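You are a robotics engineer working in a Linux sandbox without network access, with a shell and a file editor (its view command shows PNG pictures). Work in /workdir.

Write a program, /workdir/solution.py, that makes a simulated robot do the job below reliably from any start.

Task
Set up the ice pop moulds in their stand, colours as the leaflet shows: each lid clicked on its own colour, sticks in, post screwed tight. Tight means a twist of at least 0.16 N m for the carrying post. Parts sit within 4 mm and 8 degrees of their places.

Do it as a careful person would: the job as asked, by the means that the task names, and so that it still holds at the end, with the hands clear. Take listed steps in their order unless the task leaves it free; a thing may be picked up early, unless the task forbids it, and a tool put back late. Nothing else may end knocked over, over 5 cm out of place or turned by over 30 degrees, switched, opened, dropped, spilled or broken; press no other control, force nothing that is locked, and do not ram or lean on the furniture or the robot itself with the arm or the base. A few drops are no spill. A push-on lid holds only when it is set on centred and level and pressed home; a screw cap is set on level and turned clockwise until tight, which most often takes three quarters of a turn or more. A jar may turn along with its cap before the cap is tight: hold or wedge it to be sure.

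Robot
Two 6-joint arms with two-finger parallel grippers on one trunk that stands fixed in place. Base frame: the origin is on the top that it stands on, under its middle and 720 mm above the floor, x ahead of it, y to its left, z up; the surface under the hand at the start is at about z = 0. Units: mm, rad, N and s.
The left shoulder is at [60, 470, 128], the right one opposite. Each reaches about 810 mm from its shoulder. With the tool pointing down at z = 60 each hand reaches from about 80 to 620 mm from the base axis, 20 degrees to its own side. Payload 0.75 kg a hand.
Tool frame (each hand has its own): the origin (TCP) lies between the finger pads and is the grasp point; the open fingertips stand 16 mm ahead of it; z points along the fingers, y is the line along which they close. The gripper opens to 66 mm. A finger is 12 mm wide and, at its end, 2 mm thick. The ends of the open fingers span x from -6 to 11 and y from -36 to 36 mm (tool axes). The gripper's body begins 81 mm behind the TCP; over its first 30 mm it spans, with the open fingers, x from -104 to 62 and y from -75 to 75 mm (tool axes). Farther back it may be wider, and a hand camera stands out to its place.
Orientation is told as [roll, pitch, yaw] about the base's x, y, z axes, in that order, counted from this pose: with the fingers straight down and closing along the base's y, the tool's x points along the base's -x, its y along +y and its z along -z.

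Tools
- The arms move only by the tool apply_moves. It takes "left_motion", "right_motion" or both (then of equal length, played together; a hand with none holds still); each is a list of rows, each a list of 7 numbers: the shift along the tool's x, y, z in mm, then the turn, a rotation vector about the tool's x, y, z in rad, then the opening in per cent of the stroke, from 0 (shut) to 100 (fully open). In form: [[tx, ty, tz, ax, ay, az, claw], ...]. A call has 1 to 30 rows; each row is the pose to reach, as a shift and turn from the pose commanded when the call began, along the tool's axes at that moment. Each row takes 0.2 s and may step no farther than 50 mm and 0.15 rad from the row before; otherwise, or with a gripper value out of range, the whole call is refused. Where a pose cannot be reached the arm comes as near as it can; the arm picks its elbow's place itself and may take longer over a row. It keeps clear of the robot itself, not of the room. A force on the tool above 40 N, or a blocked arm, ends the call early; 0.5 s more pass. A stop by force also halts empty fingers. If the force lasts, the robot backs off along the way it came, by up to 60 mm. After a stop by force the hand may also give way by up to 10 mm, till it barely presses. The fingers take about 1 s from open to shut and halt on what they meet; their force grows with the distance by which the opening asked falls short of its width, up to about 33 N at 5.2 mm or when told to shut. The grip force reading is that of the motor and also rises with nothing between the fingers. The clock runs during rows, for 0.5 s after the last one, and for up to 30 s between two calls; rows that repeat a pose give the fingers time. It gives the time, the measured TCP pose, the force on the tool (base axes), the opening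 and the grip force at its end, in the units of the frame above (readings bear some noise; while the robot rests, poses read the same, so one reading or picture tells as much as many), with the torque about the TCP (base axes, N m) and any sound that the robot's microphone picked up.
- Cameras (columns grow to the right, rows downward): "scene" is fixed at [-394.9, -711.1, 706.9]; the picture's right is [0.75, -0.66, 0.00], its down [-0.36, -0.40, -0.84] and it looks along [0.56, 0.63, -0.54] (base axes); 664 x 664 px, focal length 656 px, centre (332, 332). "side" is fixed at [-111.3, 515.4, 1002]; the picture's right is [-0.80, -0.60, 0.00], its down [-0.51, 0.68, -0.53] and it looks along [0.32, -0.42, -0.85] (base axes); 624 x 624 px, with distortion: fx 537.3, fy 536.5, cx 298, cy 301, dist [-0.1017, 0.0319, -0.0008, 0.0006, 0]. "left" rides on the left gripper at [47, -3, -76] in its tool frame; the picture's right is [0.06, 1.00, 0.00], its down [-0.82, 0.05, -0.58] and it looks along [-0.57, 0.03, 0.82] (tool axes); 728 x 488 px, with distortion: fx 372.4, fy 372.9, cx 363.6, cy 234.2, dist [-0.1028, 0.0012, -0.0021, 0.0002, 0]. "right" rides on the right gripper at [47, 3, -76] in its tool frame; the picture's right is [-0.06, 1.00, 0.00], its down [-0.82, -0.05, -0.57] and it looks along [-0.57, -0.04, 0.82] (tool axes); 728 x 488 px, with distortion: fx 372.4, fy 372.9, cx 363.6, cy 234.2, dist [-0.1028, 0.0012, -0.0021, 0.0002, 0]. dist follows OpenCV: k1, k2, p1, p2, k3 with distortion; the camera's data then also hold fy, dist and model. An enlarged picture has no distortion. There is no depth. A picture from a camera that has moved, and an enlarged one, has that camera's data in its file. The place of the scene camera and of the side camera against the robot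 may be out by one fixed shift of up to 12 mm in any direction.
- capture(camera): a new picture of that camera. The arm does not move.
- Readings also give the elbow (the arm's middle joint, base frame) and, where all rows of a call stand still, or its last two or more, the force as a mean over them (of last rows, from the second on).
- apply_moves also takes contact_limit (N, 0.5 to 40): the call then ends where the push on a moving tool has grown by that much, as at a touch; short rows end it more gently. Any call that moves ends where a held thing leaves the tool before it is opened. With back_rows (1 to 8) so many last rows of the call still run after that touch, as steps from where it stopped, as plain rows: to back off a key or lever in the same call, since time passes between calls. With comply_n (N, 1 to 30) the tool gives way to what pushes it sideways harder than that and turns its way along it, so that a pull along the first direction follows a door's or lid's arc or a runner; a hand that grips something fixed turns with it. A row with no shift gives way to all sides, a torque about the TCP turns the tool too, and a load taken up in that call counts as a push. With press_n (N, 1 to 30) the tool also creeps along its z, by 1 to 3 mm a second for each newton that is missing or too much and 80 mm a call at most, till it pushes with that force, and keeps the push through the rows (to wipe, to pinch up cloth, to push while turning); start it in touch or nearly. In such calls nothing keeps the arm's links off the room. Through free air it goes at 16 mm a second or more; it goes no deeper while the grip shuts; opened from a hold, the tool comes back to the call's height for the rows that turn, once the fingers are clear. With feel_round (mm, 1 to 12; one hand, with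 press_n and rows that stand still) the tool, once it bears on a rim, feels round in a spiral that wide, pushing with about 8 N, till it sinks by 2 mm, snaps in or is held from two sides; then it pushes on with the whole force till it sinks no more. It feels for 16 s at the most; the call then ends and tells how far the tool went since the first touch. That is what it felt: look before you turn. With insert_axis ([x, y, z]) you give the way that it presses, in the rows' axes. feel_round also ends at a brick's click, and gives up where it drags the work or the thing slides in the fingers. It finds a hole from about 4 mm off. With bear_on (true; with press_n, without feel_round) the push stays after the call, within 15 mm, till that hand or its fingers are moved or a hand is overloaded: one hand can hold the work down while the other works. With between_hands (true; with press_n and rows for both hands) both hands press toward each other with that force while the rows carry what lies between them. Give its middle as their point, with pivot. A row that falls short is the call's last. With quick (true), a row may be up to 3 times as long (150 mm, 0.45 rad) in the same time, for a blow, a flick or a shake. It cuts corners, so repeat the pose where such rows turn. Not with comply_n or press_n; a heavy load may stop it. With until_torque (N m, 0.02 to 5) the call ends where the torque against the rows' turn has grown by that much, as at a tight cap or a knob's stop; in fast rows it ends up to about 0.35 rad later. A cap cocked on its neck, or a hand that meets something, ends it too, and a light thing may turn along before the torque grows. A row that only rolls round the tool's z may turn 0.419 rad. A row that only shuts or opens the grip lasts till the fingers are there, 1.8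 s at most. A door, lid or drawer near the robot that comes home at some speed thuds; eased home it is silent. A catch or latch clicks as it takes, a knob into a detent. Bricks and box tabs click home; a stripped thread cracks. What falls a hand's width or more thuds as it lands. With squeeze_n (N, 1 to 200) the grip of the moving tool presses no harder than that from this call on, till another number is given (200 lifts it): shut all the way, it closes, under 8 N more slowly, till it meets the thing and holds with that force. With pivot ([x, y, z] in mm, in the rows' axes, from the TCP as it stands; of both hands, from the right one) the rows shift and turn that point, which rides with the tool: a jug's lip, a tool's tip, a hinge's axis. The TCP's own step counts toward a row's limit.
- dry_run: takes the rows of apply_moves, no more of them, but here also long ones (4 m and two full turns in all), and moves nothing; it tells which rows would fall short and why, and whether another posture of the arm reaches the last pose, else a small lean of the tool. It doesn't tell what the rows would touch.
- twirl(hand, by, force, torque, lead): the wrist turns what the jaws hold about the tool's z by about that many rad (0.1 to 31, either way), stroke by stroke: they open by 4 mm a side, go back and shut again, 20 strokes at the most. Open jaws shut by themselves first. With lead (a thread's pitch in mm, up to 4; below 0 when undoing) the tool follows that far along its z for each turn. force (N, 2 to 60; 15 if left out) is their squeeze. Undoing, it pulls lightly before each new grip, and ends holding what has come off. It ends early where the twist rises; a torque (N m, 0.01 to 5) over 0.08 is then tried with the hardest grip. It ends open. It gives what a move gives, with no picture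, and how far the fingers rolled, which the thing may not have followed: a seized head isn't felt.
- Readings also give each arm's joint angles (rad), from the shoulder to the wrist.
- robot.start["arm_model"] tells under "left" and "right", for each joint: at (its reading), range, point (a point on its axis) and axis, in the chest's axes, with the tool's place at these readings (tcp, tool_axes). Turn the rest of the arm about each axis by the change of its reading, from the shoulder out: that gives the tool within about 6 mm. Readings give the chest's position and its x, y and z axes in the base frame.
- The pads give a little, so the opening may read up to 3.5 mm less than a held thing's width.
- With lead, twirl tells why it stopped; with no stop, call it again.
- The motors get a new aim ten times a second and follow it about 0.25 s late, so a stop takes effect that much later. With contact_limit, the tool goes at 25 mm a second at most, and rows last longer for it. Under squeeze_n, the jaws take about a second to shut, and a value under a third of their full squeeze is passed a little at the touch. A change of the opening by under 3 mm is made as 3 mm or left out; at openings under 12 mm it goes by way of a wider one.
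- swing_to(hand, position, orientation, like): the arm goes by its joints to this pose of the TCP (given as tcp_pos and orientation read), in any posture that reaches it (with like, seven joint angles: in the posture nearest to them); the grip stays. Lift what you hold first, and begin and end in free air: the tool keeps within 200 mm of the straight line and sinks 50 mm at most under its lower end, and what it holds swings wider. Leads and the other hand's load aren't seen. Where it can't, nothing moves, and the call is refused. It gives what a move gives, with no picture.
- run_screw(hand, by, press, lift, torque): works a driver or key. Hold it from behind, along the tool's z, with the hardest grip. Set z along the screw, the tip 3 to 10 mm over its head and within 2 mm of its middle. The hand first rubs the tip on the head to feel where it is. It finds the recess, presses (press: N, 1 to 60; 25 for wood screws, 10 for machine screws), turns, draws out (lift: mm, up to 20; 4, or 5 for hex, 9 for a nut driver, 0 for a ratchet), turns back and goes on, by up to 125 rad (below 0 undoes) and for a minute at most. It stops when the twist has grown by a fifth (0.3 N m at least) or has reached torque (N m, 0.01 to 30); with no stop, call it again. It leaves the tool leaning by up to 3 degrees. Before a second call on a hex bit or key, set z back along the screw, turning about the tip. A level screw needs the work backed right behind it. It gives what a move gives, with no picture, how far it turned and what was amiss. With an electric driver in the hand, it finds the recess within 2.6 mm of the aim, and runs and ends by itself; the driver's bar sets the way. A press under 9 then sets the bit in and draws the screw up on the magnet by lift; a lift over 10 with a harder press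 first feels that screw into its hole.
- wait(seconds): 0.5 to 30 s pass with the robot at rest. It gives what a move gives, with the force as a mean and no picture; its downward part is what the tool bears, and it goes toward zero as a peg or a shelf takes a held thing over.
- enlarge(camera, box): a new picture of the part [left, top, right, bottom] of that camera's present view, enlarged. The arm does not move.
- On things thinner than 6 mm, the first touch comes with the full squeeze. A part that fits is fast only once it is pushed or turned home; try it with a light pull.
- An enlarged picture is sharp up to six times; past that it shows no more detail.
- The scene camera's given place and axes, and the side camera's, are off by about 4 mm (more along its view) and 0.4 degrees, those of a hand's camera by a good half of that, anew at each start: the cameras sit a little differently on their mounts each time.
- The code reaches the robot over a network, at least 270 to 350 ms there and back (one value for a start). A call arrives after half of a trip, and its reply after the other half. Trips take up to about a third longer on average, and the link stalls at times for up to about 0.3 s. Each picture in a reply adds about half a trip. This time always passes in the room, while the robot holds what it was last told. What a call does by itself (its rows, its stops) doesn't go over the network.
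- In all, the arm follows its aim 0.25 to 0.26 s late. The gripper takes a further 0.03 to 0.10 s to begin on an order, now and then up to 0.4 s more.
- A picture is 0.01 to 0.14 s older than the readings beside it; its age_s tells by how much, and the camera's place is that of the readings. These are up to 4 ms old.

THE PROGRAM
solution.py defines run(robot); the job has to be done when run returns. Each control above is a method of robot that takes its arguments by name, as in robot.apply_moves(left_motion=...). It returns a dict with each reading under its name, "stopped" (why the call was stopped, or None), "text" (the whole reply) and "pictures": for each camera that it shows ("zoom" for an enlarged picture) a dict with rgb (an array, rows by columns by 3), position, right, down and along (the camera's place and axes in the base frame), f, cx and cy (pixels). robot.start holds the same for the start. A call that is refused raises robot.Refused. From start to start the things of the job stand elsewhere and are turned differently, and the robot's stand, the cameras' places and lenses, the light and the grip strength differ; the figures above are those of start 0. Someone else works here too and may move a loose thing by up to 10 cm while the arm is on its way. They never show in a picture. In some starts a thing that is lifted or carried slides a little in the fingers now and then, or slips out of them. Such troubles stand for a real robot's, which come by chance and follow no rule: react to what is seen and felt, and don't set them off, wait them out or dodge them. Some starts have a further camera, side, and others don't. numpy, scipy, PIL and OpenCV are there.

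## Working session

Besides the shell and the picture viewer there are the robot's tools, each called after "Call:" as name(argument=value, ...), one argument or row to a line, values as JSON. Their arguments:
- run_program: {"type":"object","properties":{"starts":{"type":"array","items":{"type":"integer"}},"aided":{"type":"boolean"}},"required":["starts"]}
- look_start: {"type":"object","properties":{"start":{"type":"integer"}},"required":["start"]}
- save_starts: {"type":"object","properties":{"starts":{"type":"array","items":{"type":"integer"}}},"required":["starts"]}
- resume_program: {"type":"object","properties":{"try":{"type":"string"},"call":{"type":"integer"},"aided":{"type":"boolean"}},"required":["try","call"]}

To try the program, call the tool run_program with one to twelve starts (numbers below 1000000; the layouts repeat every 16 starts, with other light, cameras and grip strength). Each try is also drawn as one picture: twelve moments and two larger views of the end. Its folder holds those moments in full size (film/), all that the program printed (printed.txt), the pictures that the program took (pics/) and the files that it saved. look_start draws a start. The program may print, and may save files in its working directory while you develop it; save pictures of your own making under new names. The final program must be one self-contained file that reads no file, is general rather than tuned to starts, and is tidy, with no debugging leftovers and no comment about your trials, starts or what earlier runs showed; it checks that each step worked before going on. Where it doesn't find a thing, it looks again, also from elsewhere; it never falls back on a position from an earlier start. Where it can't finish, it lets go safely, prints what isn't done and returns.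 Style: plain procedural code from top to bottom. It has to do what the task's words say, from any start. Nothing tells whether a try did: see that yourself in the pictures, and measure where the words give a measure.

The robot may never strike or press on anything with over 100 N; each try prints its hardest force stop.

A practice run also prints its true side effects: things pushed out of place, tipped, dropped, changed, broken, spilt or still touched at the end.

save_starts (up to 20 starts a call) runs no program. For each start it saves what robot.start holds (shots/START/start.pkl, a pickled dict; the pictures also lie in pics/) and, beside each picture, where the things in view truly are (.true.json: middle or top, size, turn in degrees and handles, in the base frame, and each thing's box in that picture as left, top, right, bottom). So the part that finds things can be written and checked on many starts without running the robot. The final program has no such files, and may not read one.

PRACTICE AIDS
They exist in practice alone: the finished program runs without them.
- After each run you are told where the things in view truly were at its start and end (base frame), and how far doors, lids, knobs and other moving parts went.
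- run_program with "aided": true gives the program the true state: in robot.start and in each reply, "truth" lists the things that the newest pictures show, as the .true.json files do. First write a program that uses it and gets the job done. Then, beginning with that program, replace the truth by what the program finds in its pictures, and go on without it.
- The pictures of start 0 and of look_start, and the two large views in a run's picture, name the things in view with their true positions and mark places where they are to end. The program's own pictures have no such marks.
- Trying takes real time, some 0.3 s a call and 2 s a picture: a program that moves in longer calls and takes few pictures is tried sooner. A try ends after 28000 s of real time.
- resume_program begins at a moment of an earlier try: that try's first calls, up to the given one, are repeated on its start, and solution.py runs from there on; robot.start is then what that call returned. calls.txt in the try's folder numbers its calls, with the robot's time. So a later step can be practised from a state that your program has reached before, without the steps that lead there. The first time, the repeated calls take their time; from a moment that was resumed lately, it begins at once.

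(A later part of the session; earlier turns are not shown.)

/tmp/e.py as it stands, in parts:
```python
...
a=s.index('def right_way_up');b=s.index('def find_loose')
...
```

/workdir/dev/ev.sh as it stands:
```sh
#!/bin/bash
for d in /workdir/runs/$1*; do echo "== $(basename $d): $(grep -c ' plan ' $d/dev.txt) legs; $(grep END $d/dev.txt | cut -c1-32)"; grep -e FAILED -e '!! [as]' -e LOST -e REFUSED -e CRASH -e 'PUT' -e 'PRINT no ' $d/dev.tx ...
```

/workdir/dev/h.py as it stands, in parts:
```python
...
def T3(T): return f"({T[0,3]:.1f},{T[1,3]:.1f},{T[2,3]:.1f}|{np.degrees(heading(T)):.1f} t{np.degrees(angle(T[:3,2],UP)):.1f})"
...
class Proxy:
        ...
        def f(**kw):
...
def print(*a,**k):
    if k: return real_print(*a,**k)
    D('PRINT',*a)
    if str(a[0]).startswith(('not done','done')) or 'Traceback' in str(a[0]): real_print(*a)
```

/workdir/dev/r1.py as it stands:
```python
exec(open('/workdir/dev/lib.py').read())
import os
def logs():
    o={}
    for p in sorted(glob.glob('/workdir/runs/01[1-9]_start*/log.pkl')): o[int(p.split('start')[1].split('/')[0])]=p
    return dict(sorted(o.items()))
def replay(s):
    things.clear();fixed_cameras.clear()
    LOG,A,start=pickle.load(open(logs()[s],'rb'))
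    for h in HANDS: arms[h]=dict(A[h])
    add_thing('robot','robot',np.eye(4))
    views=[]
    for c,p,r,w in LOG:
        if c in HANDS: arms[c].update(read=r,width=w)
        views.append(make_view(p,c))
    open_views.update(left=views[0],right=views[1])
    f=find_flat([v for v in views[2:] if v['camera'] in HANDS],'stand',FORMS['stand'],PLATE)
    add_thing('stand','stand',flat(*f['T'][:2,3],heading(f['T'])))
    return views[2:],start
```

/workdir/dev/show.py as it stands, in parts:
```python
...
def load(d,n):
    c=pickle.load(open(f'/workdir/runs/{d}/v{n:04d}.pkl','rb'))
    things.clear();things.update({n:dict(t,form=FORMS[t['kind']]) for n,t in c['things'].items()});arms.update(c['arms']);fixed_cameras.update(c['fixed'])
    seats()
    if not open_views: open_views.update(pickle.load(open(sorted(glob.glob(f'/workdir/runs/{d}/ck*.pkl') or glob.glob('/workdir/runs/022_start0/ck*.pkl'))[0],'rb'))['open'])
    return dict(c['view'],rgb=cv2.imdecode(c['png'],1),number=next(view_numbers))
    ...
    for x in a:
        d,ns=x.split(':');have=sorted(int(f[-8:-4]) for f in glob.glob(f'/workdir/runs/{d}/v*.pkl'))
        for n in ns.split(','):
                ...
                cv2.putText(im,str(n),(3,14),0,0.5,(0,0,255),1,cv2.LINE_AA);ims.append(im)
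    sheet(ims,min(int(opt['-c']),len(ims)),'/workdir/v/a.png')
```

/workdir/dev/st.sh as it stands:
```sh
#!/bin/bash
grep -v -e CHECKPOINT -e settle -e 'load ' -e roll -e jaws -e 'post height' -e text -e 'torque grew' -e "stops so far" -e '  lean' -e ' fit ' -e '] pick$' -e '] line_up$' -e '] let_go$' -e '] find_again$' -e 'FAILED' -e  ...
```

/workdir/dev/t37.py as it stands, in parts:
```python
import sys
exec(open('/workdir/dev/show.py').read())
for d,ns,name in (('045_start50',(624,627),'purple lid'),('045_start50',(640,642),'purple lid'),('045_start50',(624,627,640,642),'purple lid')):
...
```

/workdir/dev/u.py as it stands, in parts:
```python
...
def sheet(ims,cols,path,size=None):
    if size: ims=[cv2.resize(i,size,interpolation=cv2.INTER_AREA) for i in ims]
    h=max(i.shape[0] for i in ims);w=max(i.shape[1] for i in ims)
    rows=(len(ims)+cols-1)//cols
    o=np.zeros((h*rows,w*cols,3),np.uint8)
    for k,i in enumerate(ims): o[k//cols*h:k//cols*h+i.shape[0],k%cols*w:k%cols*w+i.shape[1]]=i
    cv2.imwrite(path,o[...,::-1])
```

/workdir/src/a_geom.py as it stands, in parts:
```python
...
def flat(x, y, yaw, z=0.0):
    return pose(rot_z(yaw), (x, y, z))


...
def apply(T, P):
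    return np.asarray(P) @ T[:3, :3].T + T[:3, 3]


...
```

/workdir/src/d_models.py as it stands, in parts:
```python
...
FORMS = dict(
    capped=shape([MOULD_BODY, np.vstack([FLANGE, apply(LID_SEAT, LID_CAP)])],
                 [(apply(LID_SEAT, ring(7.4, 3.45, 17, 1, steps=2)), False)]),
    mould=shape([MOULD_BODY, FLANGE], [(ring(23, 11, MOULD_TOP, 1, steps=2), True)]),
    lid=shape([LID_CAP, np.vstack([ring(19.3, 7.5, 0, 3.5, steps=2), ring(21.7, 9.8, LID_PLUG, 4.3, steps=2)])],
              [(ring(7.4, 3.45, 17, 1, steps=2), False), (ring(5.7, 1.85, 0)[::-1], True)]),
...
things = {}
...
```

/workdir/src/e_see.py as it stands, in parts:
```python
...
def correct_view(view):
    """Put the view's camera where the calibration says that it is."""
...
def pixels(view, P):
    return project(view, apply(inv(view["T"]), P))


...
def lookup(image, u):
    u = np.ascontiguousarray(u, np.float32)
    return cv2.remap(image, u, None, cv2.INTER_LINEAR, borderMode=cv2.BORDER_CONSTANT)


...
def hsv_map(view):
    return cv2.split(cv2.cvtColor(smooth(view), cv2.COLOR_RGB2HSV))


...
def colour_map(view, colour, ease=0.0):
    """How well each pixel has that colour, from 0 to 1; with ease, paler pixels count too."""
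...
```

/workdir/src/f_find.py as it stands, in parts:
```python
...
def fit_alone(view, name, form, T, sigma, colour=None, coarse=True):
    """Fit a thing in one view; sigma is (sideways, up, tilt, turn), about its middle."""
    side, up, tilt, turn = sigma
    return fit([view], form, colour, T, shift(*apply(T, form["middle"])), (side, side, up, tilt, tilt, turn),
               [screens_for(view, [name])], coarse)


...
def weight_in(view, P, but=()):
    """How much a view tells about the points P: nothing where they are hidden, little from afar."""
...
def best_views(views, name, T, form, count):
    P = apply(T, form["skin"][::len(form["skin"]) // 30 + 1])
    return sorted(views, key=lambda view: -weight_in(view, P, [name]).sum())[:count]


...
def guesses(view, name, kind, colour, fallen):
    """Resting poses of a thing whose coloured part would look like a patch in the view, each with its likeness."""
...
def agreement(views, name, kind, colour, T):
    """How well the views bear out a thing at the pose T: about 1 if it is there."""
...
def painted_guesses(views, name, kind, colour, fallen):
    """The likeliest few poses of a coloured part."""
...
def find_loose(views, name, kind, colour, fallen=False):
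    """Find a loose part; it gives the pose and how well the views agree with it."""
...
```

Call:
run_program(
  starts=[55,56,57,58],
)

```text
start 55: the program ran to its end; ended at 2501 s after 993 calls; force stops 0; side effects: none; picture: runs/046_start55/film.png
truly, at the start (base frame, mm): red mould middle [105.0, 179.0, 44.0], turned 120.0 degrees; pop stick middle [232.0, -185.0, 61.0], turned -90.0 degrees; orange mould middle [409.0, 44.0, 44.0], turned 21.0 degrees; pop stick middle [232.0, -230.0, 61.0], turned -90.0 degrees; yellow mould middle [91.0, 262.0, 44.0], turned 57.0 degrees; pop stick middle [232.0, -275.0, 61.0], turned -90.0 degrees; green mould middle [437.0, 378.0, 44.0], turned -27.0 degrees; pop stick middle [188.0, -185.0, 61.0], turned -90.0 degrees; blue mould middle [509.0, 460.0, 44.0], turned 131.0 degrees; pop stick middle [188.0, -230.0, 61.0], turned -90.0 degrees; purple mould middle [413.0, 288.0, 44.0], turned 164.0 degrees; pop stick middle [188.0, -275.0, 61.0], turned -90.0 degrees; red lid middle [236.0, -384.0, 9.0], turned -87.0 degrees; orange lid middle [529.0, -313.0, 9.0], turned -135.0 degrees; yellow lid middle [304.0, -144.0, 9.0], turned 19.0 degrees; green lid middle [415.0, -126.0, 9.0], turned 173.0 degrees
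truly, at the end (base frame, mm): red mould middle [314.0, 156.0, 52.0], turned -90.0 degrees; pop stick middle [235.0, 156.0, 94.0], turned 90.0 degrees; orange mould middle [314.0, 69.0, 52.0], turned -90.0 degrees; pop stick middle [314.0, 69.0, 94.0], turned 91.0 degrees; yellow mould middle [315.0, -15.0, 52.0], turned 90.0 degrees; pop stick middle [236.0, -16.0, 94.0], turned 91.0 degrees; green mould middle [235.0, 156.0, 52.0], turned 90.0 degrees; pop stick middle [315.0, 156.0, 94.0], turned 89.0 degrees; blue mould middle [235.0, 70.0, 52.0], turned -90.0 degrees; pop stick middle [235.0, 70.0, 94.0], turned -89.0 degrees; purple mould middle [236.0, -16.0, 52.0], turned 90.0 degrees; pop stick middle [315.0, -15.0, 94.0], turned 90.0 degrees; red lid middle [314.0, 156.0, 98.0], turned 89.0 degrees; orange lid middle [314.0, 69.0, 98.0], turned 91.0 degrees; yellow lid middle [315.0, -15.0, 98.0], turned 90.0 degrees; green lid middle [235.0, 156.0, 98.0], turned -91.0 degrees
done

start 56: the program ran to its end; ended at 1743 s after 711 calls; force stops 0; side effects: none; picture: runs/046_start56/film.png
truly, at the start (base frame, mm): red mould middle [304.0, 436.0, 44.0], turned 156.0 degrees; pop stick middle [232.0, -285.0, 61.0], turned -90.0 degrees; orange mould middle [421.0, 25.0, 44.0], turned -153.0 degrees; pop stick middle [232.0, -330.0, 61.0], turned -90.0 degrees; yellow mould middle [156.0, 246.0, 44.0], turned 96.0 degrees; pop stick middle [232.0, -375.0, 61.0], turned -90.0 degrees; green mould middle [167.0, 328.0, 13.0], turned 4.0 degrees; pop stick middle [188.0, -285.0, 61.0], turned -90.0 degrees; blue mould middle [537.0, 275.0, 44.0], turned 3.0 degrees; pop stick middle [188.0, -330.0, 61.0], turned -90.0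 degrees; purple mould middle [127.0, 97.0, 44.0], turned -134.0 degrees; pop stick middle [188.0, -375.0, 61.0], turned -90.0 degrees; red lid middle [25.0, -267.0, 9.0], turned -169.0 degrees; orange lid middle [369.0, -520.0, 9.0], turned -90.0 degrees; yellow lid middle [397.0, -173.0, 9.0], turned 173.0 degrees; green lid middle [407.0, -280.0, 9.0], turned 159.0 degrees
truly, at the end (base frame, mm): red mould middle [315.0, 54.0, 52.0], turned -90.0 degrees; pop stick middle [235.0, 54.0, 94.0], turned 90.0 degrees; orange mould middle [314.0, -29.0, 52.0], turned 90.0 degrees; pop stick middle [236.0, -29.0, 94.0], turned 92.0 degrees; yellow mould middle [315.0, -114.0, 52.0], turned 90.0 degrees; pop stick middle [236.0, -114.0, 94.0], turned 91.0 degrees; green mould middle [235.0, 54.0, 52.0], turned 90.0 degrees; pop stick middle [315.0, 55.0, 94.0], turned -90.0 degrees; blue mould middle [236.0, -29.0, 52.0], turned -90.0 degrees; pop stick middle [314.0, -29.0, 94.0], turned -90.0 degrees; purple mould middle [236.0, -114.0, 52.0], turned -90.0 degrees; pop stick middle [315.0, -115.0, 94.0], turned 90.0 degrees; red lid middle [315.0, 54.0, 98.0], turned -90.0 degrees; orange lid middle [314.0, -29.0, 98.0], turned 90.0 degrees; yellow lid middle [315.0, -114.0, 98.0], turned -90.0 degrees; green lid middle [235.0, 54.0, 98.0], turned -90.0 degrees
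done

start 57: the program ran to its end; ended at 1860 s after 754 calls; force stops 0; side effects: none; picture: runs/046_start57/film.png
truly, at the start (base frame, mm): red mould middle [317.0, 544.0, 44.0], turned 14.0 degrees; pop stick middle [213.0, -200.0, 61.0], turned -109.0 degrees; orange mould middle [385.0, 245.0, 44.0], turned 91.0 degrees; pop stick middle [198.0, -243.0, 61.0], turned -109.0 degrees; yellow mould middle [27.0, 118.0, 44.0], turned 156.0 degrees; pop stick middle [184.0, -285.0, 61.0], turned -109.0 degrees; green mould middle [459.0, 440.0, 44.0], turned -85.0 degrees; pop stick middle [171.0, -186.0, 61.0], turned -109.0 degrees; blue mould middle [447.0, 215.0, 44.0], turned -72.0 degrees; pop stick middle [157.0, -228.0, 61.0], turned -109.0 degrees; purple mould middle [460.0, 100.0, 44.0], turned -73.0 degrees; pop stick middle [142.0, -271.0, 61.0], turned -109.0 degrees; red lid middle [394.0, -412.0, 9.0], turned 26.0 degrees; orange lid middle [423.0, -55.0, 9.0], turned 129.0 degrees; yellow lid middle [143.0, 58.0, 9.0], turned 46.0 degrees; green lid middle [462.0, -232.0, 9.0], turned 3.0 degrees
truly, at the end (base frame, mm): red mould middle [315.0, 155.0, 52.0], turned 90.0 degrees; pop stick middle [235.0, 155.0, 94.0], turned -90.0 degrees; orange mould middle [315.0, 70.0, 52.0], turned 90.0 degrees; pop stick middle [235.0, 69.0, 94.0], turned -90.0 degrees; yellow mould middle [316.0, -14.0, 52.0], turned 90.0 degrees; pop stick middle [235.0, -15.0, 94.0], turned -90.0 degrees; green mould middle [236.0, 155.0, 52.0], turned -90.0 degrees; pop stick middle [315.0, 155.0, 94.0], turned -89.0 degrees; blue mould middle [235.0, 69.0, 52.0], turned 90.0 degrees; pop stick middle [315.0, 71.0, 94.0], turned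 -90.0 degrees; purple mould middle [234.0, -14.0, 52.0], turned -90.0 degrees; pop stick middle [316.0, -14.0, 94.0], turned -91.0 degrees; red lid middle [315.0, 155.0, 98.0], turned 91.0 degrees; orange lid middle [315.0, 70.0, 98.0], turned -90.0 degrees; yellow lid middle [316.0, -14.0, 98.0], turned 89.0 degrees; green lid middle [236.0, 155.0, 98.0], turned 90.0 degrees
done

start 58: the program ran to its end; ended at 1818 s after 728 calls; force stops 0; side effects: none; picture: runs/046_start58/film.png
truly, at the start (base frame, mm): red mould middle [71.0, 92.0, 44.0], turned -6.0 degrees; pop stick middle [239.0, -279.0, 61.0], turned -87.0 degrees; orange mould middle [205.0, 360.0, 28.0], turned 64.0 degrees; pop stick middle [242.0, -324.0, 61.0], turned -87.0 degrees; yellow mould middle [136.0, 209.0, 44.0], turned 131.0 degrees; pop stick middle [244.0, -369.0, 61.0], turned -87.0 degrees; green mould middle [480.0, 287.0, 44.0], turned -131.0 degrees; pop stick middle [195.0, -282.0, 61.0], turned -87.0 degrees; blue mould middle [401.0, 290.0, 44.0], turned -138.0 degrees; pop stick middle [198.0, -327.0, 61.0], turned -87.0 degrees; purple mould middle [408.0, 195.0, 44.0], turned 32.0 degrees; pop stick middle [200.0, -372.0, 61.0], turned -87.0 degrees; red lid middle [353.0, -416.0, 9.0], turned 169.0 degrees; orange lid middle [409.0, -187.0, 9.0], turned 45.0 degrees; yellow lid middle [411.0, 39.0, 9.0], turned -151.0 degrees; green lid middle [396.0, -259.0, 9.0], turned -175.0 degrees
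truly, at the end (base frame, mm): red mould middle [316.0, 55.0, 52.0], turned -90.0 degrees; pop stick middle [236.0, 56.0, 94.0], turned 89.0 degrees; orange mould middle [315.0, -29.0, 52.0], turned 90.0 degrees; pop stick middle [235.0, -29.0, 94.0], turned 91.0 degrees; yellow mould middle [316.0, -114.0, 52.0], turned 90.0 degrees; pop stick middle [236.0, -114.0, 94.0], turned 90.0 degrees; green mould middle [235.0, 56.0, 52.0], turned -89.0 degrees; pop stick middle [316.0, 56.0, 94.0], turned 93.0 degrees; blue mould middle [235.0, -29.0, 52.0], turned -90.0 degrees; pop stick middle [315.0, -29.0, 94.0], turned 90.0 degrees; purple mould middle [235.0, -114.0, 52.0], turned 90.0 degrees; pop stick middle [316.0, -114.0, 94.0], turned 90.0 degrees; red lid middle [316.0, 55.0, 98.0], turned 91.0 degrees; orange lid middle [315.0, -29.0, 98.0], turned -90.0 degrees; yellow lid middle [316.0, -114.0, 98.0], turned -90.0 degrees; green lid middle [236.0, 56.0, 98.0], turned -90.0 degrees
done
```

```bash
cd /workdir; dev/ev.sh 046; for d in runs/046*; do grep -c "'snap'" $d/dev.txt; done; cp -r src src_bak_1020
```

```text
== 046_start55: 31 legs; [993 2500] END real 1339s {'robo
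[134 426] LOST red lid True
[150 471]   !! apply_moves stopped in row 6 (right hand): the held thing left the tool; the commanded pose is now the measured one {'heard':
[151 472] LOST post True
[151 472] FAILED in send the post slipped out of the fingers
[229 678]   !! apply_moves stopped in row 9 (left hand): the torque grew by the amount asked; the commanded pose is now the measured one {'s
[242 702] LOST red mould False
[242 702] LOST red lid False
[365 980] LOST red mould False
[365 980] FAILED in pick the red mould is not where it was
[420 1128] LOST red lid False
[420 1128] FAILED in pick the red lid is not where it was
[457 1236] LOST red lid False
[457 1236] FAILED in pick the red lid is not where it was
== 046_start56: 23 legs; [711 1743] END real 993s {'robot
[169 463]   !! apply_moves stopped in row 9 (right hand): the torque grew by the amount asked; the commanded pose is now the measured one {'
== 046_start57: 27 legs; [754 1860] END real 1036s {'robo
[141 423]   !! apply_moves stopped in row 7 (left hand): the torque grew by the amount asked; the commanded pose is now the measured one {'s
== 046_start58: 26 legs; [728 1817] END real 1003s {'robo
[144 432]   !! apply_moves stopped in row 8 (right hand): the torque grew by the amount asked; the commanded pose is now the measured one {'
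[380 997] FAILED in pick the red lid is not between the fingers
[382 1001] LOST red lid False
[382 1001] FAILED in pick the red lid is not where it was
6
6
6
6
```

```bash
cd /workdir && dev/st.sh 046_start55 100 470 | cut -c1-170 | grep -v "lower\|from (" | head -70
```

```text
134 LOST red lid True
134 survey {'left': array([ 0.6,  0.4, -0.1, -1.6, -0.6, -0.3]), 'right': array([ 0.9, -0.2,  0.7, -2.3, -1.9, -1.9])} {'robot': '(0.0,0.0,0.0|0.0 t0.
138 recall red lid (41.7,183.9,15.5|-60.2 t89.7) in None.
138 plan post (122.3,-74.3,7.5|-14.8 t86.1) 4.8 right y76 stand (276.8,68.7,68.0|30.1 t0.0)
150 !! apply_moves stopped in row 6 (right hand): the held thing left the tool; the commanded pose is now the measured one {'heard': 'thud', 'stopped 
151 LOST post True
151 PRINT the post slipped out of the fingers
156 recall post (94.7,-37.8,7.5|0.9 t85.9) in None.
156 plan post (94.7,-37.8,7.5|0.9 t85.9) 3.7 right y68 stand (276.8,68.7,68.0|135.1 t0.0)
239 plan yellow mould (92.5,259.9,1.3|56.9 t0.1) 0.1 left y-10 stand (315.4,-15.6,8.0|89.9 t0.2)
242 LOST red mould False
242 LOST red lid False
242 recall red lid (92.2,155.5,-0.0|69.3 t0.1) in None.
270 recall red mould (240.2,-384.9,88.0|87.4 t179.7) in None.
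270 plan purple mould (416.2,287.9,0.3|163.8 t0.3) 0.0 left y0 stand (237.3,-15.3,7.9|90.1 t0.0)
292 plan orange mould (411.8,40.7,-1.2|21.2 t0.6) 0.7 left x-16 stand (316.9,69.7,8.2|-90.3 t0.0)
314 plan blue mould (510.9,459.3,-0.8|131.6 t0.4) 0.7 left x-16 stand (240.4,68.6,7.1|-89.9 t0.0)
338 plan green mould (437.4,377.3,-1.7|152.5 t1.4) 0.0 left y0 stand (234.6,152.2,7.6|-89.8 t0.0)
359 plan red mould (240.2,-384.9,88.0|87.4 t179.7) 10.3 right y-135 None (88.0,-158.0,21.9|60.0 t86.1)
365 LOST red mould False
365 PRINT the red mould is not where it was
397 recall red mould (105.5,177.1,-0.5|119.2 t0.7) in None.
397 plan red mould (105.5,177.1,-0.5|119.2 t0.7) 0.0 left y0 stand (316.8,151.9,9.4|-89.9 t0.0)
416 plan red lid (92.2,155.5,-0.0|69.3 t0.1) 0.5 left y0 red mould (317.3,152.2,89.8|-89.8 t1.0)
420 LOST red lid False
420 PRINT the red lid is not where it was
451 recall red lid (237.3,-376.2,-0.1|93.1 t0.2) in None.
451 plan red lid (237.3,-376.2,-0.1|93.1 t0.2) 2.0 right y0 None (110.0,-90.0,0.0|0.0 t0.0)
457 LOST red lid False
457 PRINT the red lid is not where it was
465 recall red lid (320.7,-440.1,0.9|91.1 t0.3) in None.
465 plan red lid (320.7,-440.1,0.9|91.1 t0.3) 2.0 right y0 None (110.0,-90.0,0.0|0.0 t0.0)
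```

```bash
cd /workdir && cat src/h_survey.py; ls runs/046_start55 | grep '^v0[01]' | tr '\n' ' '; grep -n "colour_map" -A32 src/e_see.py | sed -n 1,60p
```

```text
# ---------------------------------------------------------------- calibration and survey

SURE = dict(mould=0.65, lid=0.65, post=0.62, stick=0.72)
LOOSE_PARTS = [(c + " " + kind, kind, c) for kind in ("mould", "lid") for c in COLOURS] + [("post", "post", "dark")]


def calibrate_mount(view):
    """Find where a hand's camera sits, from the edges of the fingers in its picture."""
    hand = view["camera"]
    tips = shape([finger(view["width"], side, FINGER_TIP) for side in (-1, 1)])
    knuckles = shape([finger(view["width"], side, ((-14, -5, 40, 8, 60), (-70, -15, 40, 0, 60))) for side in (-1, 1)])
    found = fit([view], tips, "dark", view["tool"], view["T"], (1.6, 1.6, 3.5, 0.003, 0.003, 0.003),
                [[(knuckles, view["tool"], 0)]])
    if found["quality"] > 0.7:
        arms[hand]["mount"] = inv(found["T"]) @ view["T"]
        open_views[hand] = correct_view(view)
    return found["quality"] > 0.7


def sight_stand(view):
    """Fit the stand in a view whose camera may be some degrees off."""
    form, T = FORMS["stand"], things["stand"]["T"]
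    fingers = screens_for(view, things)
    pivot = view["tool"] @ shift(0, 0, -HAND_LENGTH)
    fits = []
    for spread in (0.012, 0.03, 0.06):
        rough = fit([view], form, None, T, pivot, (8, 8, 8, spread, spread, spread), [fingers])
        fits.append(fit([view], form, None, rough["T"], rough["T"] @ shift(0, 0, PLATE), (4, 4, 4, 0.04, 0.04, 0.04),
                        [fingers], False))
        if fits[-1]["quality"] > 0.8:
            break
    return max(fits, key=lambda f: f["count"] * f["quality"])


def solve_offsets(sightings):
    """The joints' offsets and the stand's place that explain the sightings (view, pose in the camera, weights)."""
    T = things["stand"]["T"]
    begin = np.r_[T[:2, 3], heading(T), np.zeros(12)]
    spread = np.r_[12, 12, 0.03, np.full(12, 0.05)]
    top = shift(0, 0, PLATE)

    def residuals(x):
        out = [(x - begin) / spread]
        for view, C, W in sightings:
            hand = view["camera"]
            seen = forward(hand, view["read"] + x[3:].reshape(2, 6)[HANDS.index(hand)]) @ arms[hand]["mount"] @ C
            out.append(W @ untwist(inv(flat(*x[:3]) @ top) @ seen @ top))
        return np.concatenate(out)

    x = least_squares(residuals, np.r_[begin[:3], arms["left"]["offset"], arms["right"]["offset"]],
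                      x_scale=spread, loss="soft_l1", f_scale=2).x
    things["stand"]["T"] = flat(*x[:3])
    for hand, offset in zip(HANDS, x[3:].reshape(2, 6)):
        arms[hand]["offset"] = offset


def calibrate_arms(robot):
    """Look at the stand from unlike postures and work out how far each joint's reading is off."""
    sightings, views = [], []
    for hand in HANDS:
        postures = np.array([joints_for(hand, T) for T in lookouts(hand)])
        novelty, good = np.ones(len(postures)), 0
        for _ in range(9):
            marks = apply(things["stand"]["T"], [(x, y, PLATE) for x in (-130, -60, 0, 60, 130) for y in (-65, 0, 65)])
            k, view = look_out(robot, hand, sight(open_views[hand], marks).mean(1) * novelty)
            novelty *= 1 - 0.9 * np.exp(-norm((postures - postures[k]) * (2, 1.5, 1.5, 1, 1, 0.8), axis=1) ** 2 / 1.5)
            found = sight_stand(view)
            views.append(view)
            if found["quality"] > 0.6 and found["count"] > 50:
                spread = inv(found["info"] + np.diag([0.01] * 3 + [100] * 3)) + np.diag([0.6 ** 2] * 3 + [0.003 ** 2] * 3)
                sightings.append((view, inv(view["T"]) @ found["T"], np.linalg.cholesky(inv(spread)).T))
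                solve_offsets(sightings)
                good += 1
            if good == 5:
                break
        if good < 3:
            raise Failed("the %s hand's camera cannot make out the stand" % hand)
    return [correct_view(view) for view in views]


def sweep(robot, views, hand, count):
    """Take more pictures with one hand, of the parts of the table that the views show least."""
    P = TABLE[::13, ::13].reshape(-1, 3) + (0, 0, 15)
    P = P[(P[:, 0] < 620) & (abs(P[:, 1]) < 600)]
    P = P[[min(distance(t["form"], t["T"], p[None]) for t in things.values() if t["colour"] is None) > 5 for p in P]]
    table = sight(open_views[hand], P)
    seen = sum(visible(v, P) * ~hidden(v["T"][:3, 3], P, screens_for(v)) * (norm(P - v["T"][:3, 3], axis=1) < 520)
               for v in views if v["camera"] in HANDS) + np.zeros(len(P))
    for _ in range(count):
        k, view = look_out(robot, hand, table @ 0.3 ** seen)
        views.append(view)
        seen += np.minimum(3 * table[k], 1)
        table[k] = 0


def align_fixed(view):
    """Put a fixed camera's place right by the stand in its picture."""
    T = things["stand"]["T"]
    found = fit([view], FORMS["stand"], None, T, view["T"], (7, 7, 9, 0.005, 0.005, 0.005), [[]])
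    if found["quality"] > 0.6:
        fixed_cameras[view["camera"]] = T @ inv(found["T"]) @ view["T"]
    correct_view(view)


def face_stand(views):
    """Turn the stand's frame so that its y points to its front: the side with the blue label, else the nearer one."""
    T = things["stand"]["T"]
    if T[0, 1] > 0:
        T = T @ HALF_TURN
    label = np.array([(x, 72, z) for x in range(-40, 41, 5) for z in (9, 13, 17, 21)])
    near, far = (colours_at(views, apply(U, label), ["blue"], []).mean() for U in (T, T @ HALF_TURN))
    things["stand"]["T"] = T @ HALF_TURN if far > 2 * near + 0.1 else T


def find_the_rest(views):
    """Enter those things that the views show and that are not known yet; it gives the names of the missing ones."""
    missing = []
    for name, form, z in (("block", FULL_BLOCK, 41), ("tray", FORMS["tray"], 23)):
        if name not in things:
            found = find_flat(views, name, form, z)
            if found["quality"] > 0.75 and found["seen"] > 0.3:
                add_thing(name, name, level(found["T"]))
            else:
                missing.append(name)
    if "block" in things and not guests("block"):
        for name, seat in zip(STICKS, STICK_SEATS):
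            add_thing(name, "stick", seat, None, "block")
    for name, kind, colour in LOOSE_PARTS:
        if name not in things:
            T, sure = find_loose(views, name, kind, colour)
            if sure > SURE[kind]:
                add_thing(name, kind, T, colour)
            else:
                missing.append(name)
    return missing


def survey(robot, order):
    """Calibrate the cameras and arms, find all things, and fill in the colours in the order of the slots."""
    set_up_arms(robot.start)
    add_thing("robot", "robot", np.eye(4))
    for hand in HANDS:
        take_aim(robot, hand)
        calibrate_mount(make_view(robot.start["pictures"][hand], hand))
        park(robot, hand)
        if hand not in open_views and not calibrate_mount(look(robot, hand)):
            raise Failed("the %s hand's camera cannot make out the fingers" % hand)
    fixed = [look(robot, camera) for camera in robot.start["pictures"] if camera not in HANDS]
    found = max((find_flat([view], "stand", FORMS["stand"], PLATE) for view in fixed), key=lambda f: f["quality"] * f["seen"] ** 0.5)
    add_thing("stand", "stand", level(found["T"]))
    views = calibrate_arms(robot)
    for view in fixed:
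        align_fixed(view)
    views += fixed
    for count in (4, 3, 3, 3):
        for hand in HANDS[::-1]:
            sweep(robot, views, hand, count)
        if not order:
            T, colours, sure = find_leaflet(views)
            if sure < 0.5:
                continue
            order += colours
            add_thing("leaflet", "leaflet", level(T))
            face_stand(views)
        missing = find_the_rest(views)
        if not missing:
            return
    if not order:
        raise Failed("the leaflet cannot be read")
    for name, kind, colour in LOOSE_PARTS:
        if name in missing:
            add_thing(name, kind, things["stand"]["T"], colour)
            lose(name, True)


v0007.pkl v0008.pkl v0012.pkl v0015.pkl v0018.pkl v0021.pkl v0025.pkl v0030.pkl v0033.pkl v0036.pkl v0040.pkl v0043.pkl v0045.pkl v0047.pkl v0049.pkl v0053.pkl v0057.pkl v0060.pkl v0063.pkl v0066.pkl v0072.pkl v0075.pkl v0078.pkl v0083.pkl v0086.pkl v0089.pkl v0094.pkl v0097.pkl v0101.pkl v0106.pkl v0109.pkl v0111.pkl v0116.pkl v0119.pkl v0122.pkl v0128.pkl v0131.pkl v0134.pkl v0136.pkl v0138.pkl v0143.pkl v0146.pkl v0153.pkl v0156.pkl v0159.pkl v0161.pkl v0168.pkl v0173.pkl v0178.pkl v0185.pkl v0187.pkl v0195.pkl 130:def colour_map(view, colour, ease=0.0):
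131-    """How well each pixel has that colour, from 0 to 1; with ease, paler pixels count too."""
132-    h, s, v = hsv_map(view)
133-    if colour == "dark":
134-        m = np.clip((0.64 - v / np.percentile(v[::4, ::4], 88)) / 0.12, 0, 1) * np.clip((32 - s * v) / 10, 0, 1)
135-    elif colour == "pale":
136-        cooler, brighter = -standing_out(500 * warmth_map(view) + 60) / 20, standing_out(lab_map(view)[..., 0]) / 25
137-        m = np.clip(cooler + brighter - 0.4, 0, 1) * np.clip(brighter + 1.2, 0, 1) * np.clip((0.3 - s) / 0.08, 0, 1)
138-    else:
139-        hue, width, least = HUES[colour]
140-        off = abs((h - hue + 180) % 360 - 180) - 25 * ease
141-        m = np.clip((width - off) / 4 + 0.5, 0, 1) * np.clip((s - least + ease) / 0.12, 0, 1) * np.clip((s * v - 10) / 10, 0, 1)
142-    return m.astype(np.float32)
143-
144-
145-def clear_map(view):
146-    """1 where the robot does not hide the table."""
147-    if "clear" not in view:
148-        if view["camera"] in HANDS:
149-            mask = np.zeros(view["size"][::-1], np.uint8)
150-            skin = finger_shape(round(view["width"]))["skin"]
151-            for side in (-1, 1):
152-                u = pixels(view, apply(view["tool"], skin[(skin[:, 1] * side > 0) & (skin[:, 2] > -60)]))
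153-                cv2.fillConvexPoly(mask, cv2.convexHull(u.astype(np.int32)), 1)
154-        else:
155:            mask = cv2.morphologyEx((colour_map(view, "dark") > 0.5).astype(np.uint8), cv2.MORPH_OPEN, np.ones((21, 21)))
156-        view["clear"] = 1 - cv2.dilate(mask, np.ones((9, 9)))
157-    return view["clear"]
158-
159-
160-def at_points(view, image, P):
161-    """The values of a view's map at the points P."""
162-    return lookup(image, pixels(view, P).reshape(-1, P.shape[-2], 2)).reshape(P.shape[:-1])
163-
164-
165-def visible(view, P):
166-    return in_picture(view, P) * at_points(view, clear_map(view), P).astype(float)
167-
168-
169-def edge_tensor(lab):
170-    """How the edges run at each pixel, as a normalised structure tensor."""
171-    lab = cv2.GaussianBlur(lab, (0, 0), 1.0)
172-    gx, gy = cv2.Sobel(lab, cv2.CV_32F, 1, 0) / 8, cv2.Sobel(lab, cv2.CV_32F, 0, 1) / 8
173-    A = np.dstack([(gx * gx).sum(2), (gx * gy).sum(2), (gy * gy).sum(2)])
174-    return A / (A[..., :1] + A[..., 2:] + 7)
175-
176-
177-@remembered
178-def edge_map(view, blur):
179-    return cv2.GaussianBlur(edge_map(view, 0), (0, 0), blur) if blur else edge_tensor(lab_map(view))
180-
181-
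182-def edge_strength(A, n):
183-    """The share of an edge that runs across the normal n, less that of other edges."""
184-    return A[..., 0] * (n[..., 0] ** 2 - 0.4) + 2 * A[..., 1] * n[..., 0] * n[..., 1] + A[..., 2] * (n[..., 1] ** 2 - 0.4)
185-
186-
187-def behind(planes, eye, P, margin):
--
269:        score *= (lookup(colour_map(view, colour, 0.17), grid - 2.5 * n[:, None]) > 0.4) | ~edge["painted"][:, None]
```

```bash
cd /workdir && cat > dev/t38.py <<'E'
import sys
exec(open('/workdir/dev/show.py').read())
d='046_start55'
ns=sorted(int(f[-8:-4]) for f in glob.glob(f'/workdir/runs/{d}/v*.pkl'));ns=[n for n in ns if 45<n<=134]+[7,8]
vs=[load(d,n) for n in ns];load(d,134)
print({n:T3(t['T']) for n,t in things.items() if 'red' in n or n in('block',)})
T=flat(236,-384,np.radians(-87))
near=best_views(vs,'red lid',T,FORMS['lid'],6);ims=[]
for v in near:
    u=pixels(v,T[None,:3,3])[0].astype(int)
    print(ns[[id(x) for x in vs].index(id(v))],v['camera'],u,weight_in(v,apply(T,FORMS['lid']['paint']),['red lid']).mean().round(2),[round(l,2) for l,U in guesses(v,'red lid','lid','red',False) if norm(U[:3,3]-T[:3,3])<30],np.array([lookup(m,u[None,None].astype(np.float32)+6)[0,0] for m in hsv_map(v)]))
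    im=np.pad(v['rgb'],((80,80),(80,80),(0,0)));m=np.pad(colour_map(v,'red'),80)
    ims+=[cv2.resize(im[u[1]:u[1]+160,u[0]:u[0]+160],None,fx=1.5,fy=1.5)]
sheet(ims,6,'/workdir/v/a.png')
for U in painted_guesses(vs,'red lid','lid','red',False): print(T3(U))
T,s=find_loose(vs,'red lid','lid','red');print(T3(T),s)
E
python3 dev/t38.py; grep -n "^HUES" -A3 src/e_see.py
```

```text
{'block': '(211.0,-231.2,0.0|-90.0 t0.0)', 'red mould': '(242.1,-386.0,87.6|88.7 t178.3)'}
47 right [345 144] 0.25 [0.94] [  3.42   0.67 194.49]
122 right [250 319] 0.22 [0.96] [  2.92   0.7  179.35]
72 right [248 319] 0.22 [0.96] [  3.18   0.69 187.96]
97 right [250 320] 0.22 [0.95] [  3.42   0.7  175.89]
49 right [349 165] 0.19 [0.95] [  2.86   0.75 128.23]
119 right [435 262] 0.15 [0.93] [  3.13   0.66 198.31]
(107.6,178.8,0.0|132.0 t0.0)
(94.7,183.1,0.0|132.0 t0.0)
(109.4,166.3,0.0|120.0 t0.0)
(90.7,174.7,0.0|168.0 t0.0)
(107.9,174.5,0.5|139.0 t0.1) 0.50351924
3:HUES = dict(red=(-1, 15, 0.40), orange=(27, 14, 0.40), yellow=(52, 13, 0.30),
4-            green=(122, 42, 0.24), blue=(212, 26, 0.24), purple=(274, 28, 0.24))
5-
6-fixed_cameras = {}
```

View /workdir/v/a.png

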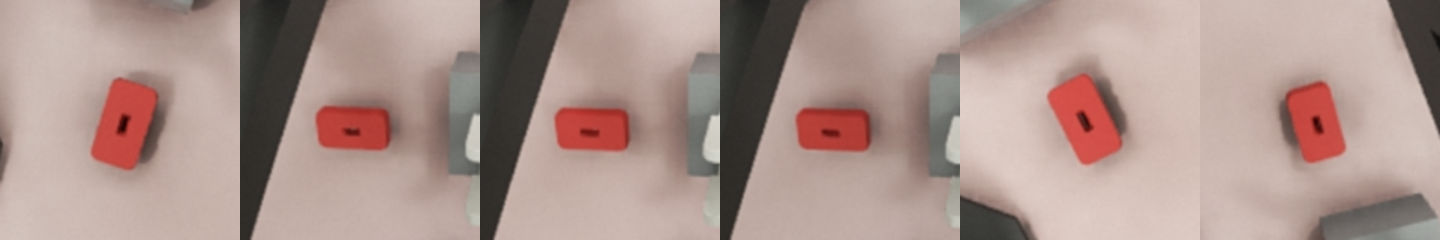

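```bash
cd /workdir && cat > dev/t38.py <<'E'
import sys
exec(open('/workdir/dev/show.py').read())
d='046_start55'
ns=sorted(int(f[-8:-4]) for f in glob.glob(f'/workdir/runs/{d}/v*.pkl'));ns=[n for n in ns if n<=66]
vs=[load(d,n) for n in ns];load(d,72)
for v in vs: correct_view(v)
for n in [n for n in things if things[n]['kind'] in('mould','lid') and 'red' in n]: print(n,T3(things.pop(n)['T']))
for kind in('mould','lid'):
    name='red '+kind
    for U in painted_guesses(vs,name,kind,'red',False):
        near=best_views(vs,name,U,FORMS[kind],4);f=fit_alone(near[0],name,FORMS[kind],U,(3,1,0.01,0.15),'red')
        print(kind,T3(U),round(agreement(near,name,kind,'red',f['T']),2),[(v['camera'],round(agreement([v],name,kind,'red',f['T']),2)) for v in near])
    T,s=find_loose(vs,name,kind,'red');print('  ->',T3(T),s)
v=load(d,242);print([ (n,T3(t['T'])) for n,t in things.items() if 'red' in n]);things.pop('red mould');things.pop('red lid')
for kind in('mould','lid'):
    T,s=find_loose([v],'red '+kind,kind,'red');print(kind,T is not None and T3(T),s)
E
python3 dev/t38.py; cat dev/t10.py
```

```text
red mould (242.1,-386.0,87.6|88.7 t178.3)
mould (107.0,177.3,0.0|120.0 t0.0) 0.92 [('left', np.float32(0.85)), ('left', np.float32(0.83)), ('right', np.float32(0.64)), ('left', np.float32(1.06))]
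mould (239.8,-382.3,88.0|96.0 t180.0) 0.96 [('right', np.float32(0.85)), ('right', np.float32(0.99)), ('right', np.float32(0.98)), ('right', np.float32(0.57))]
mould (99.7,178.4,88.0|132.0 t180.0) 0.91 [('left', np.float32(0.85)), ('left', np.float32(0.89)), ('right', np.float32(0.73)), ('left', np.float32(0.83))]
mould (100.9,170.4,88.0|120.0 t180.0) 0.82 [('left', np.float32(0.76)), ('right', np.float32(0.76)), ('left', np.float32(0.68)), ('left', np.float32(0.73))]
  -> (242.1,-386.0,87.6|88.7 t178.3) 0.9649605
lid (239.0,-387.0,0.0|96.0 t0.0) 1.18 [('right', np.float32(1.19)), ('right', np.float32(1.05)), ('right', np.float32(1.03)), ('right', np.float32(0.88))]
lid (101.7,178.9,0.0|120.0 t0.0) 0.48 [('left', np.float32(0.58)), ('left', np.float32(0.43)), ('right', np.float32(0.51)), ('left', np.float32(0.24))]
lid (92.6,186.0,0.0|144.0 t0.0) 0.33 [('left', np.float32(0.47)), ('left', np.float32(0.17)), ('left', np.float32(0.4)), ('right', np.float32(0.13))]
lid (90.7,174.7,0.0|168.0 t0.0) 0.25 [('left', np.float32(0.28)), ('left', np.float32(0.3)), ('left', np.float32(0.06)), ('right', np.float32(0.26))]
  -> (238.6,-386.9,0.5|92.5 t0.2) 1.1807314
[('red mould', '(242.1,-386.0,87.6|88.7 t178.3)'), ('red lid', '(41.7,183.9,15.5|-60.2 t89.7)')]
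mould (69.8,114.2,21.9|63.1 t86.1) 0.5341237
lid (92.2,155.5,-0.0|69.3 t0.1) 0.6704734
exec(open('/workdir/dev/r1.py').read())
for s in ([int(a) for a in sys.argv[1:]] or logs()):
    views,start=replay(s);t0=time.time()
    for v in views:
        if v['camera'] not in HANDS: align_fixed(v)
    T,order,sure=find_leaflet(views);add_thing('leaflet','leaflet',level(T));face_stand(views)
    print(s,T3(things['stand']['T']),order==list(COLOURS),round(sure,2),find_the_rest(views),round(time.time()-t0))
    tr,st=truth(s)
    print('  ',[ (n,(middle_of(n)-tr[n]['centre']).round().tolist(),round((np.degrees(heading(things[n]['T']))-tr[n]['yaw']+90)%180-90)) for n in tr if n in things and (norm(middle_of(n)-tr[n]['centre'])>8 or abs((np.degrees(heading(things[n]['T']))-tr[n]['yaw']+90)%180-90)>4)], T3(things['post']['T']))
    pickle.dump((things,arms,open_views,fixed_cameras),open(f'dev/world{s}.pkl','wb'))
    sheet([drawall(v) for v in views],5,f'v/sv{s}.png',(364,244))
```

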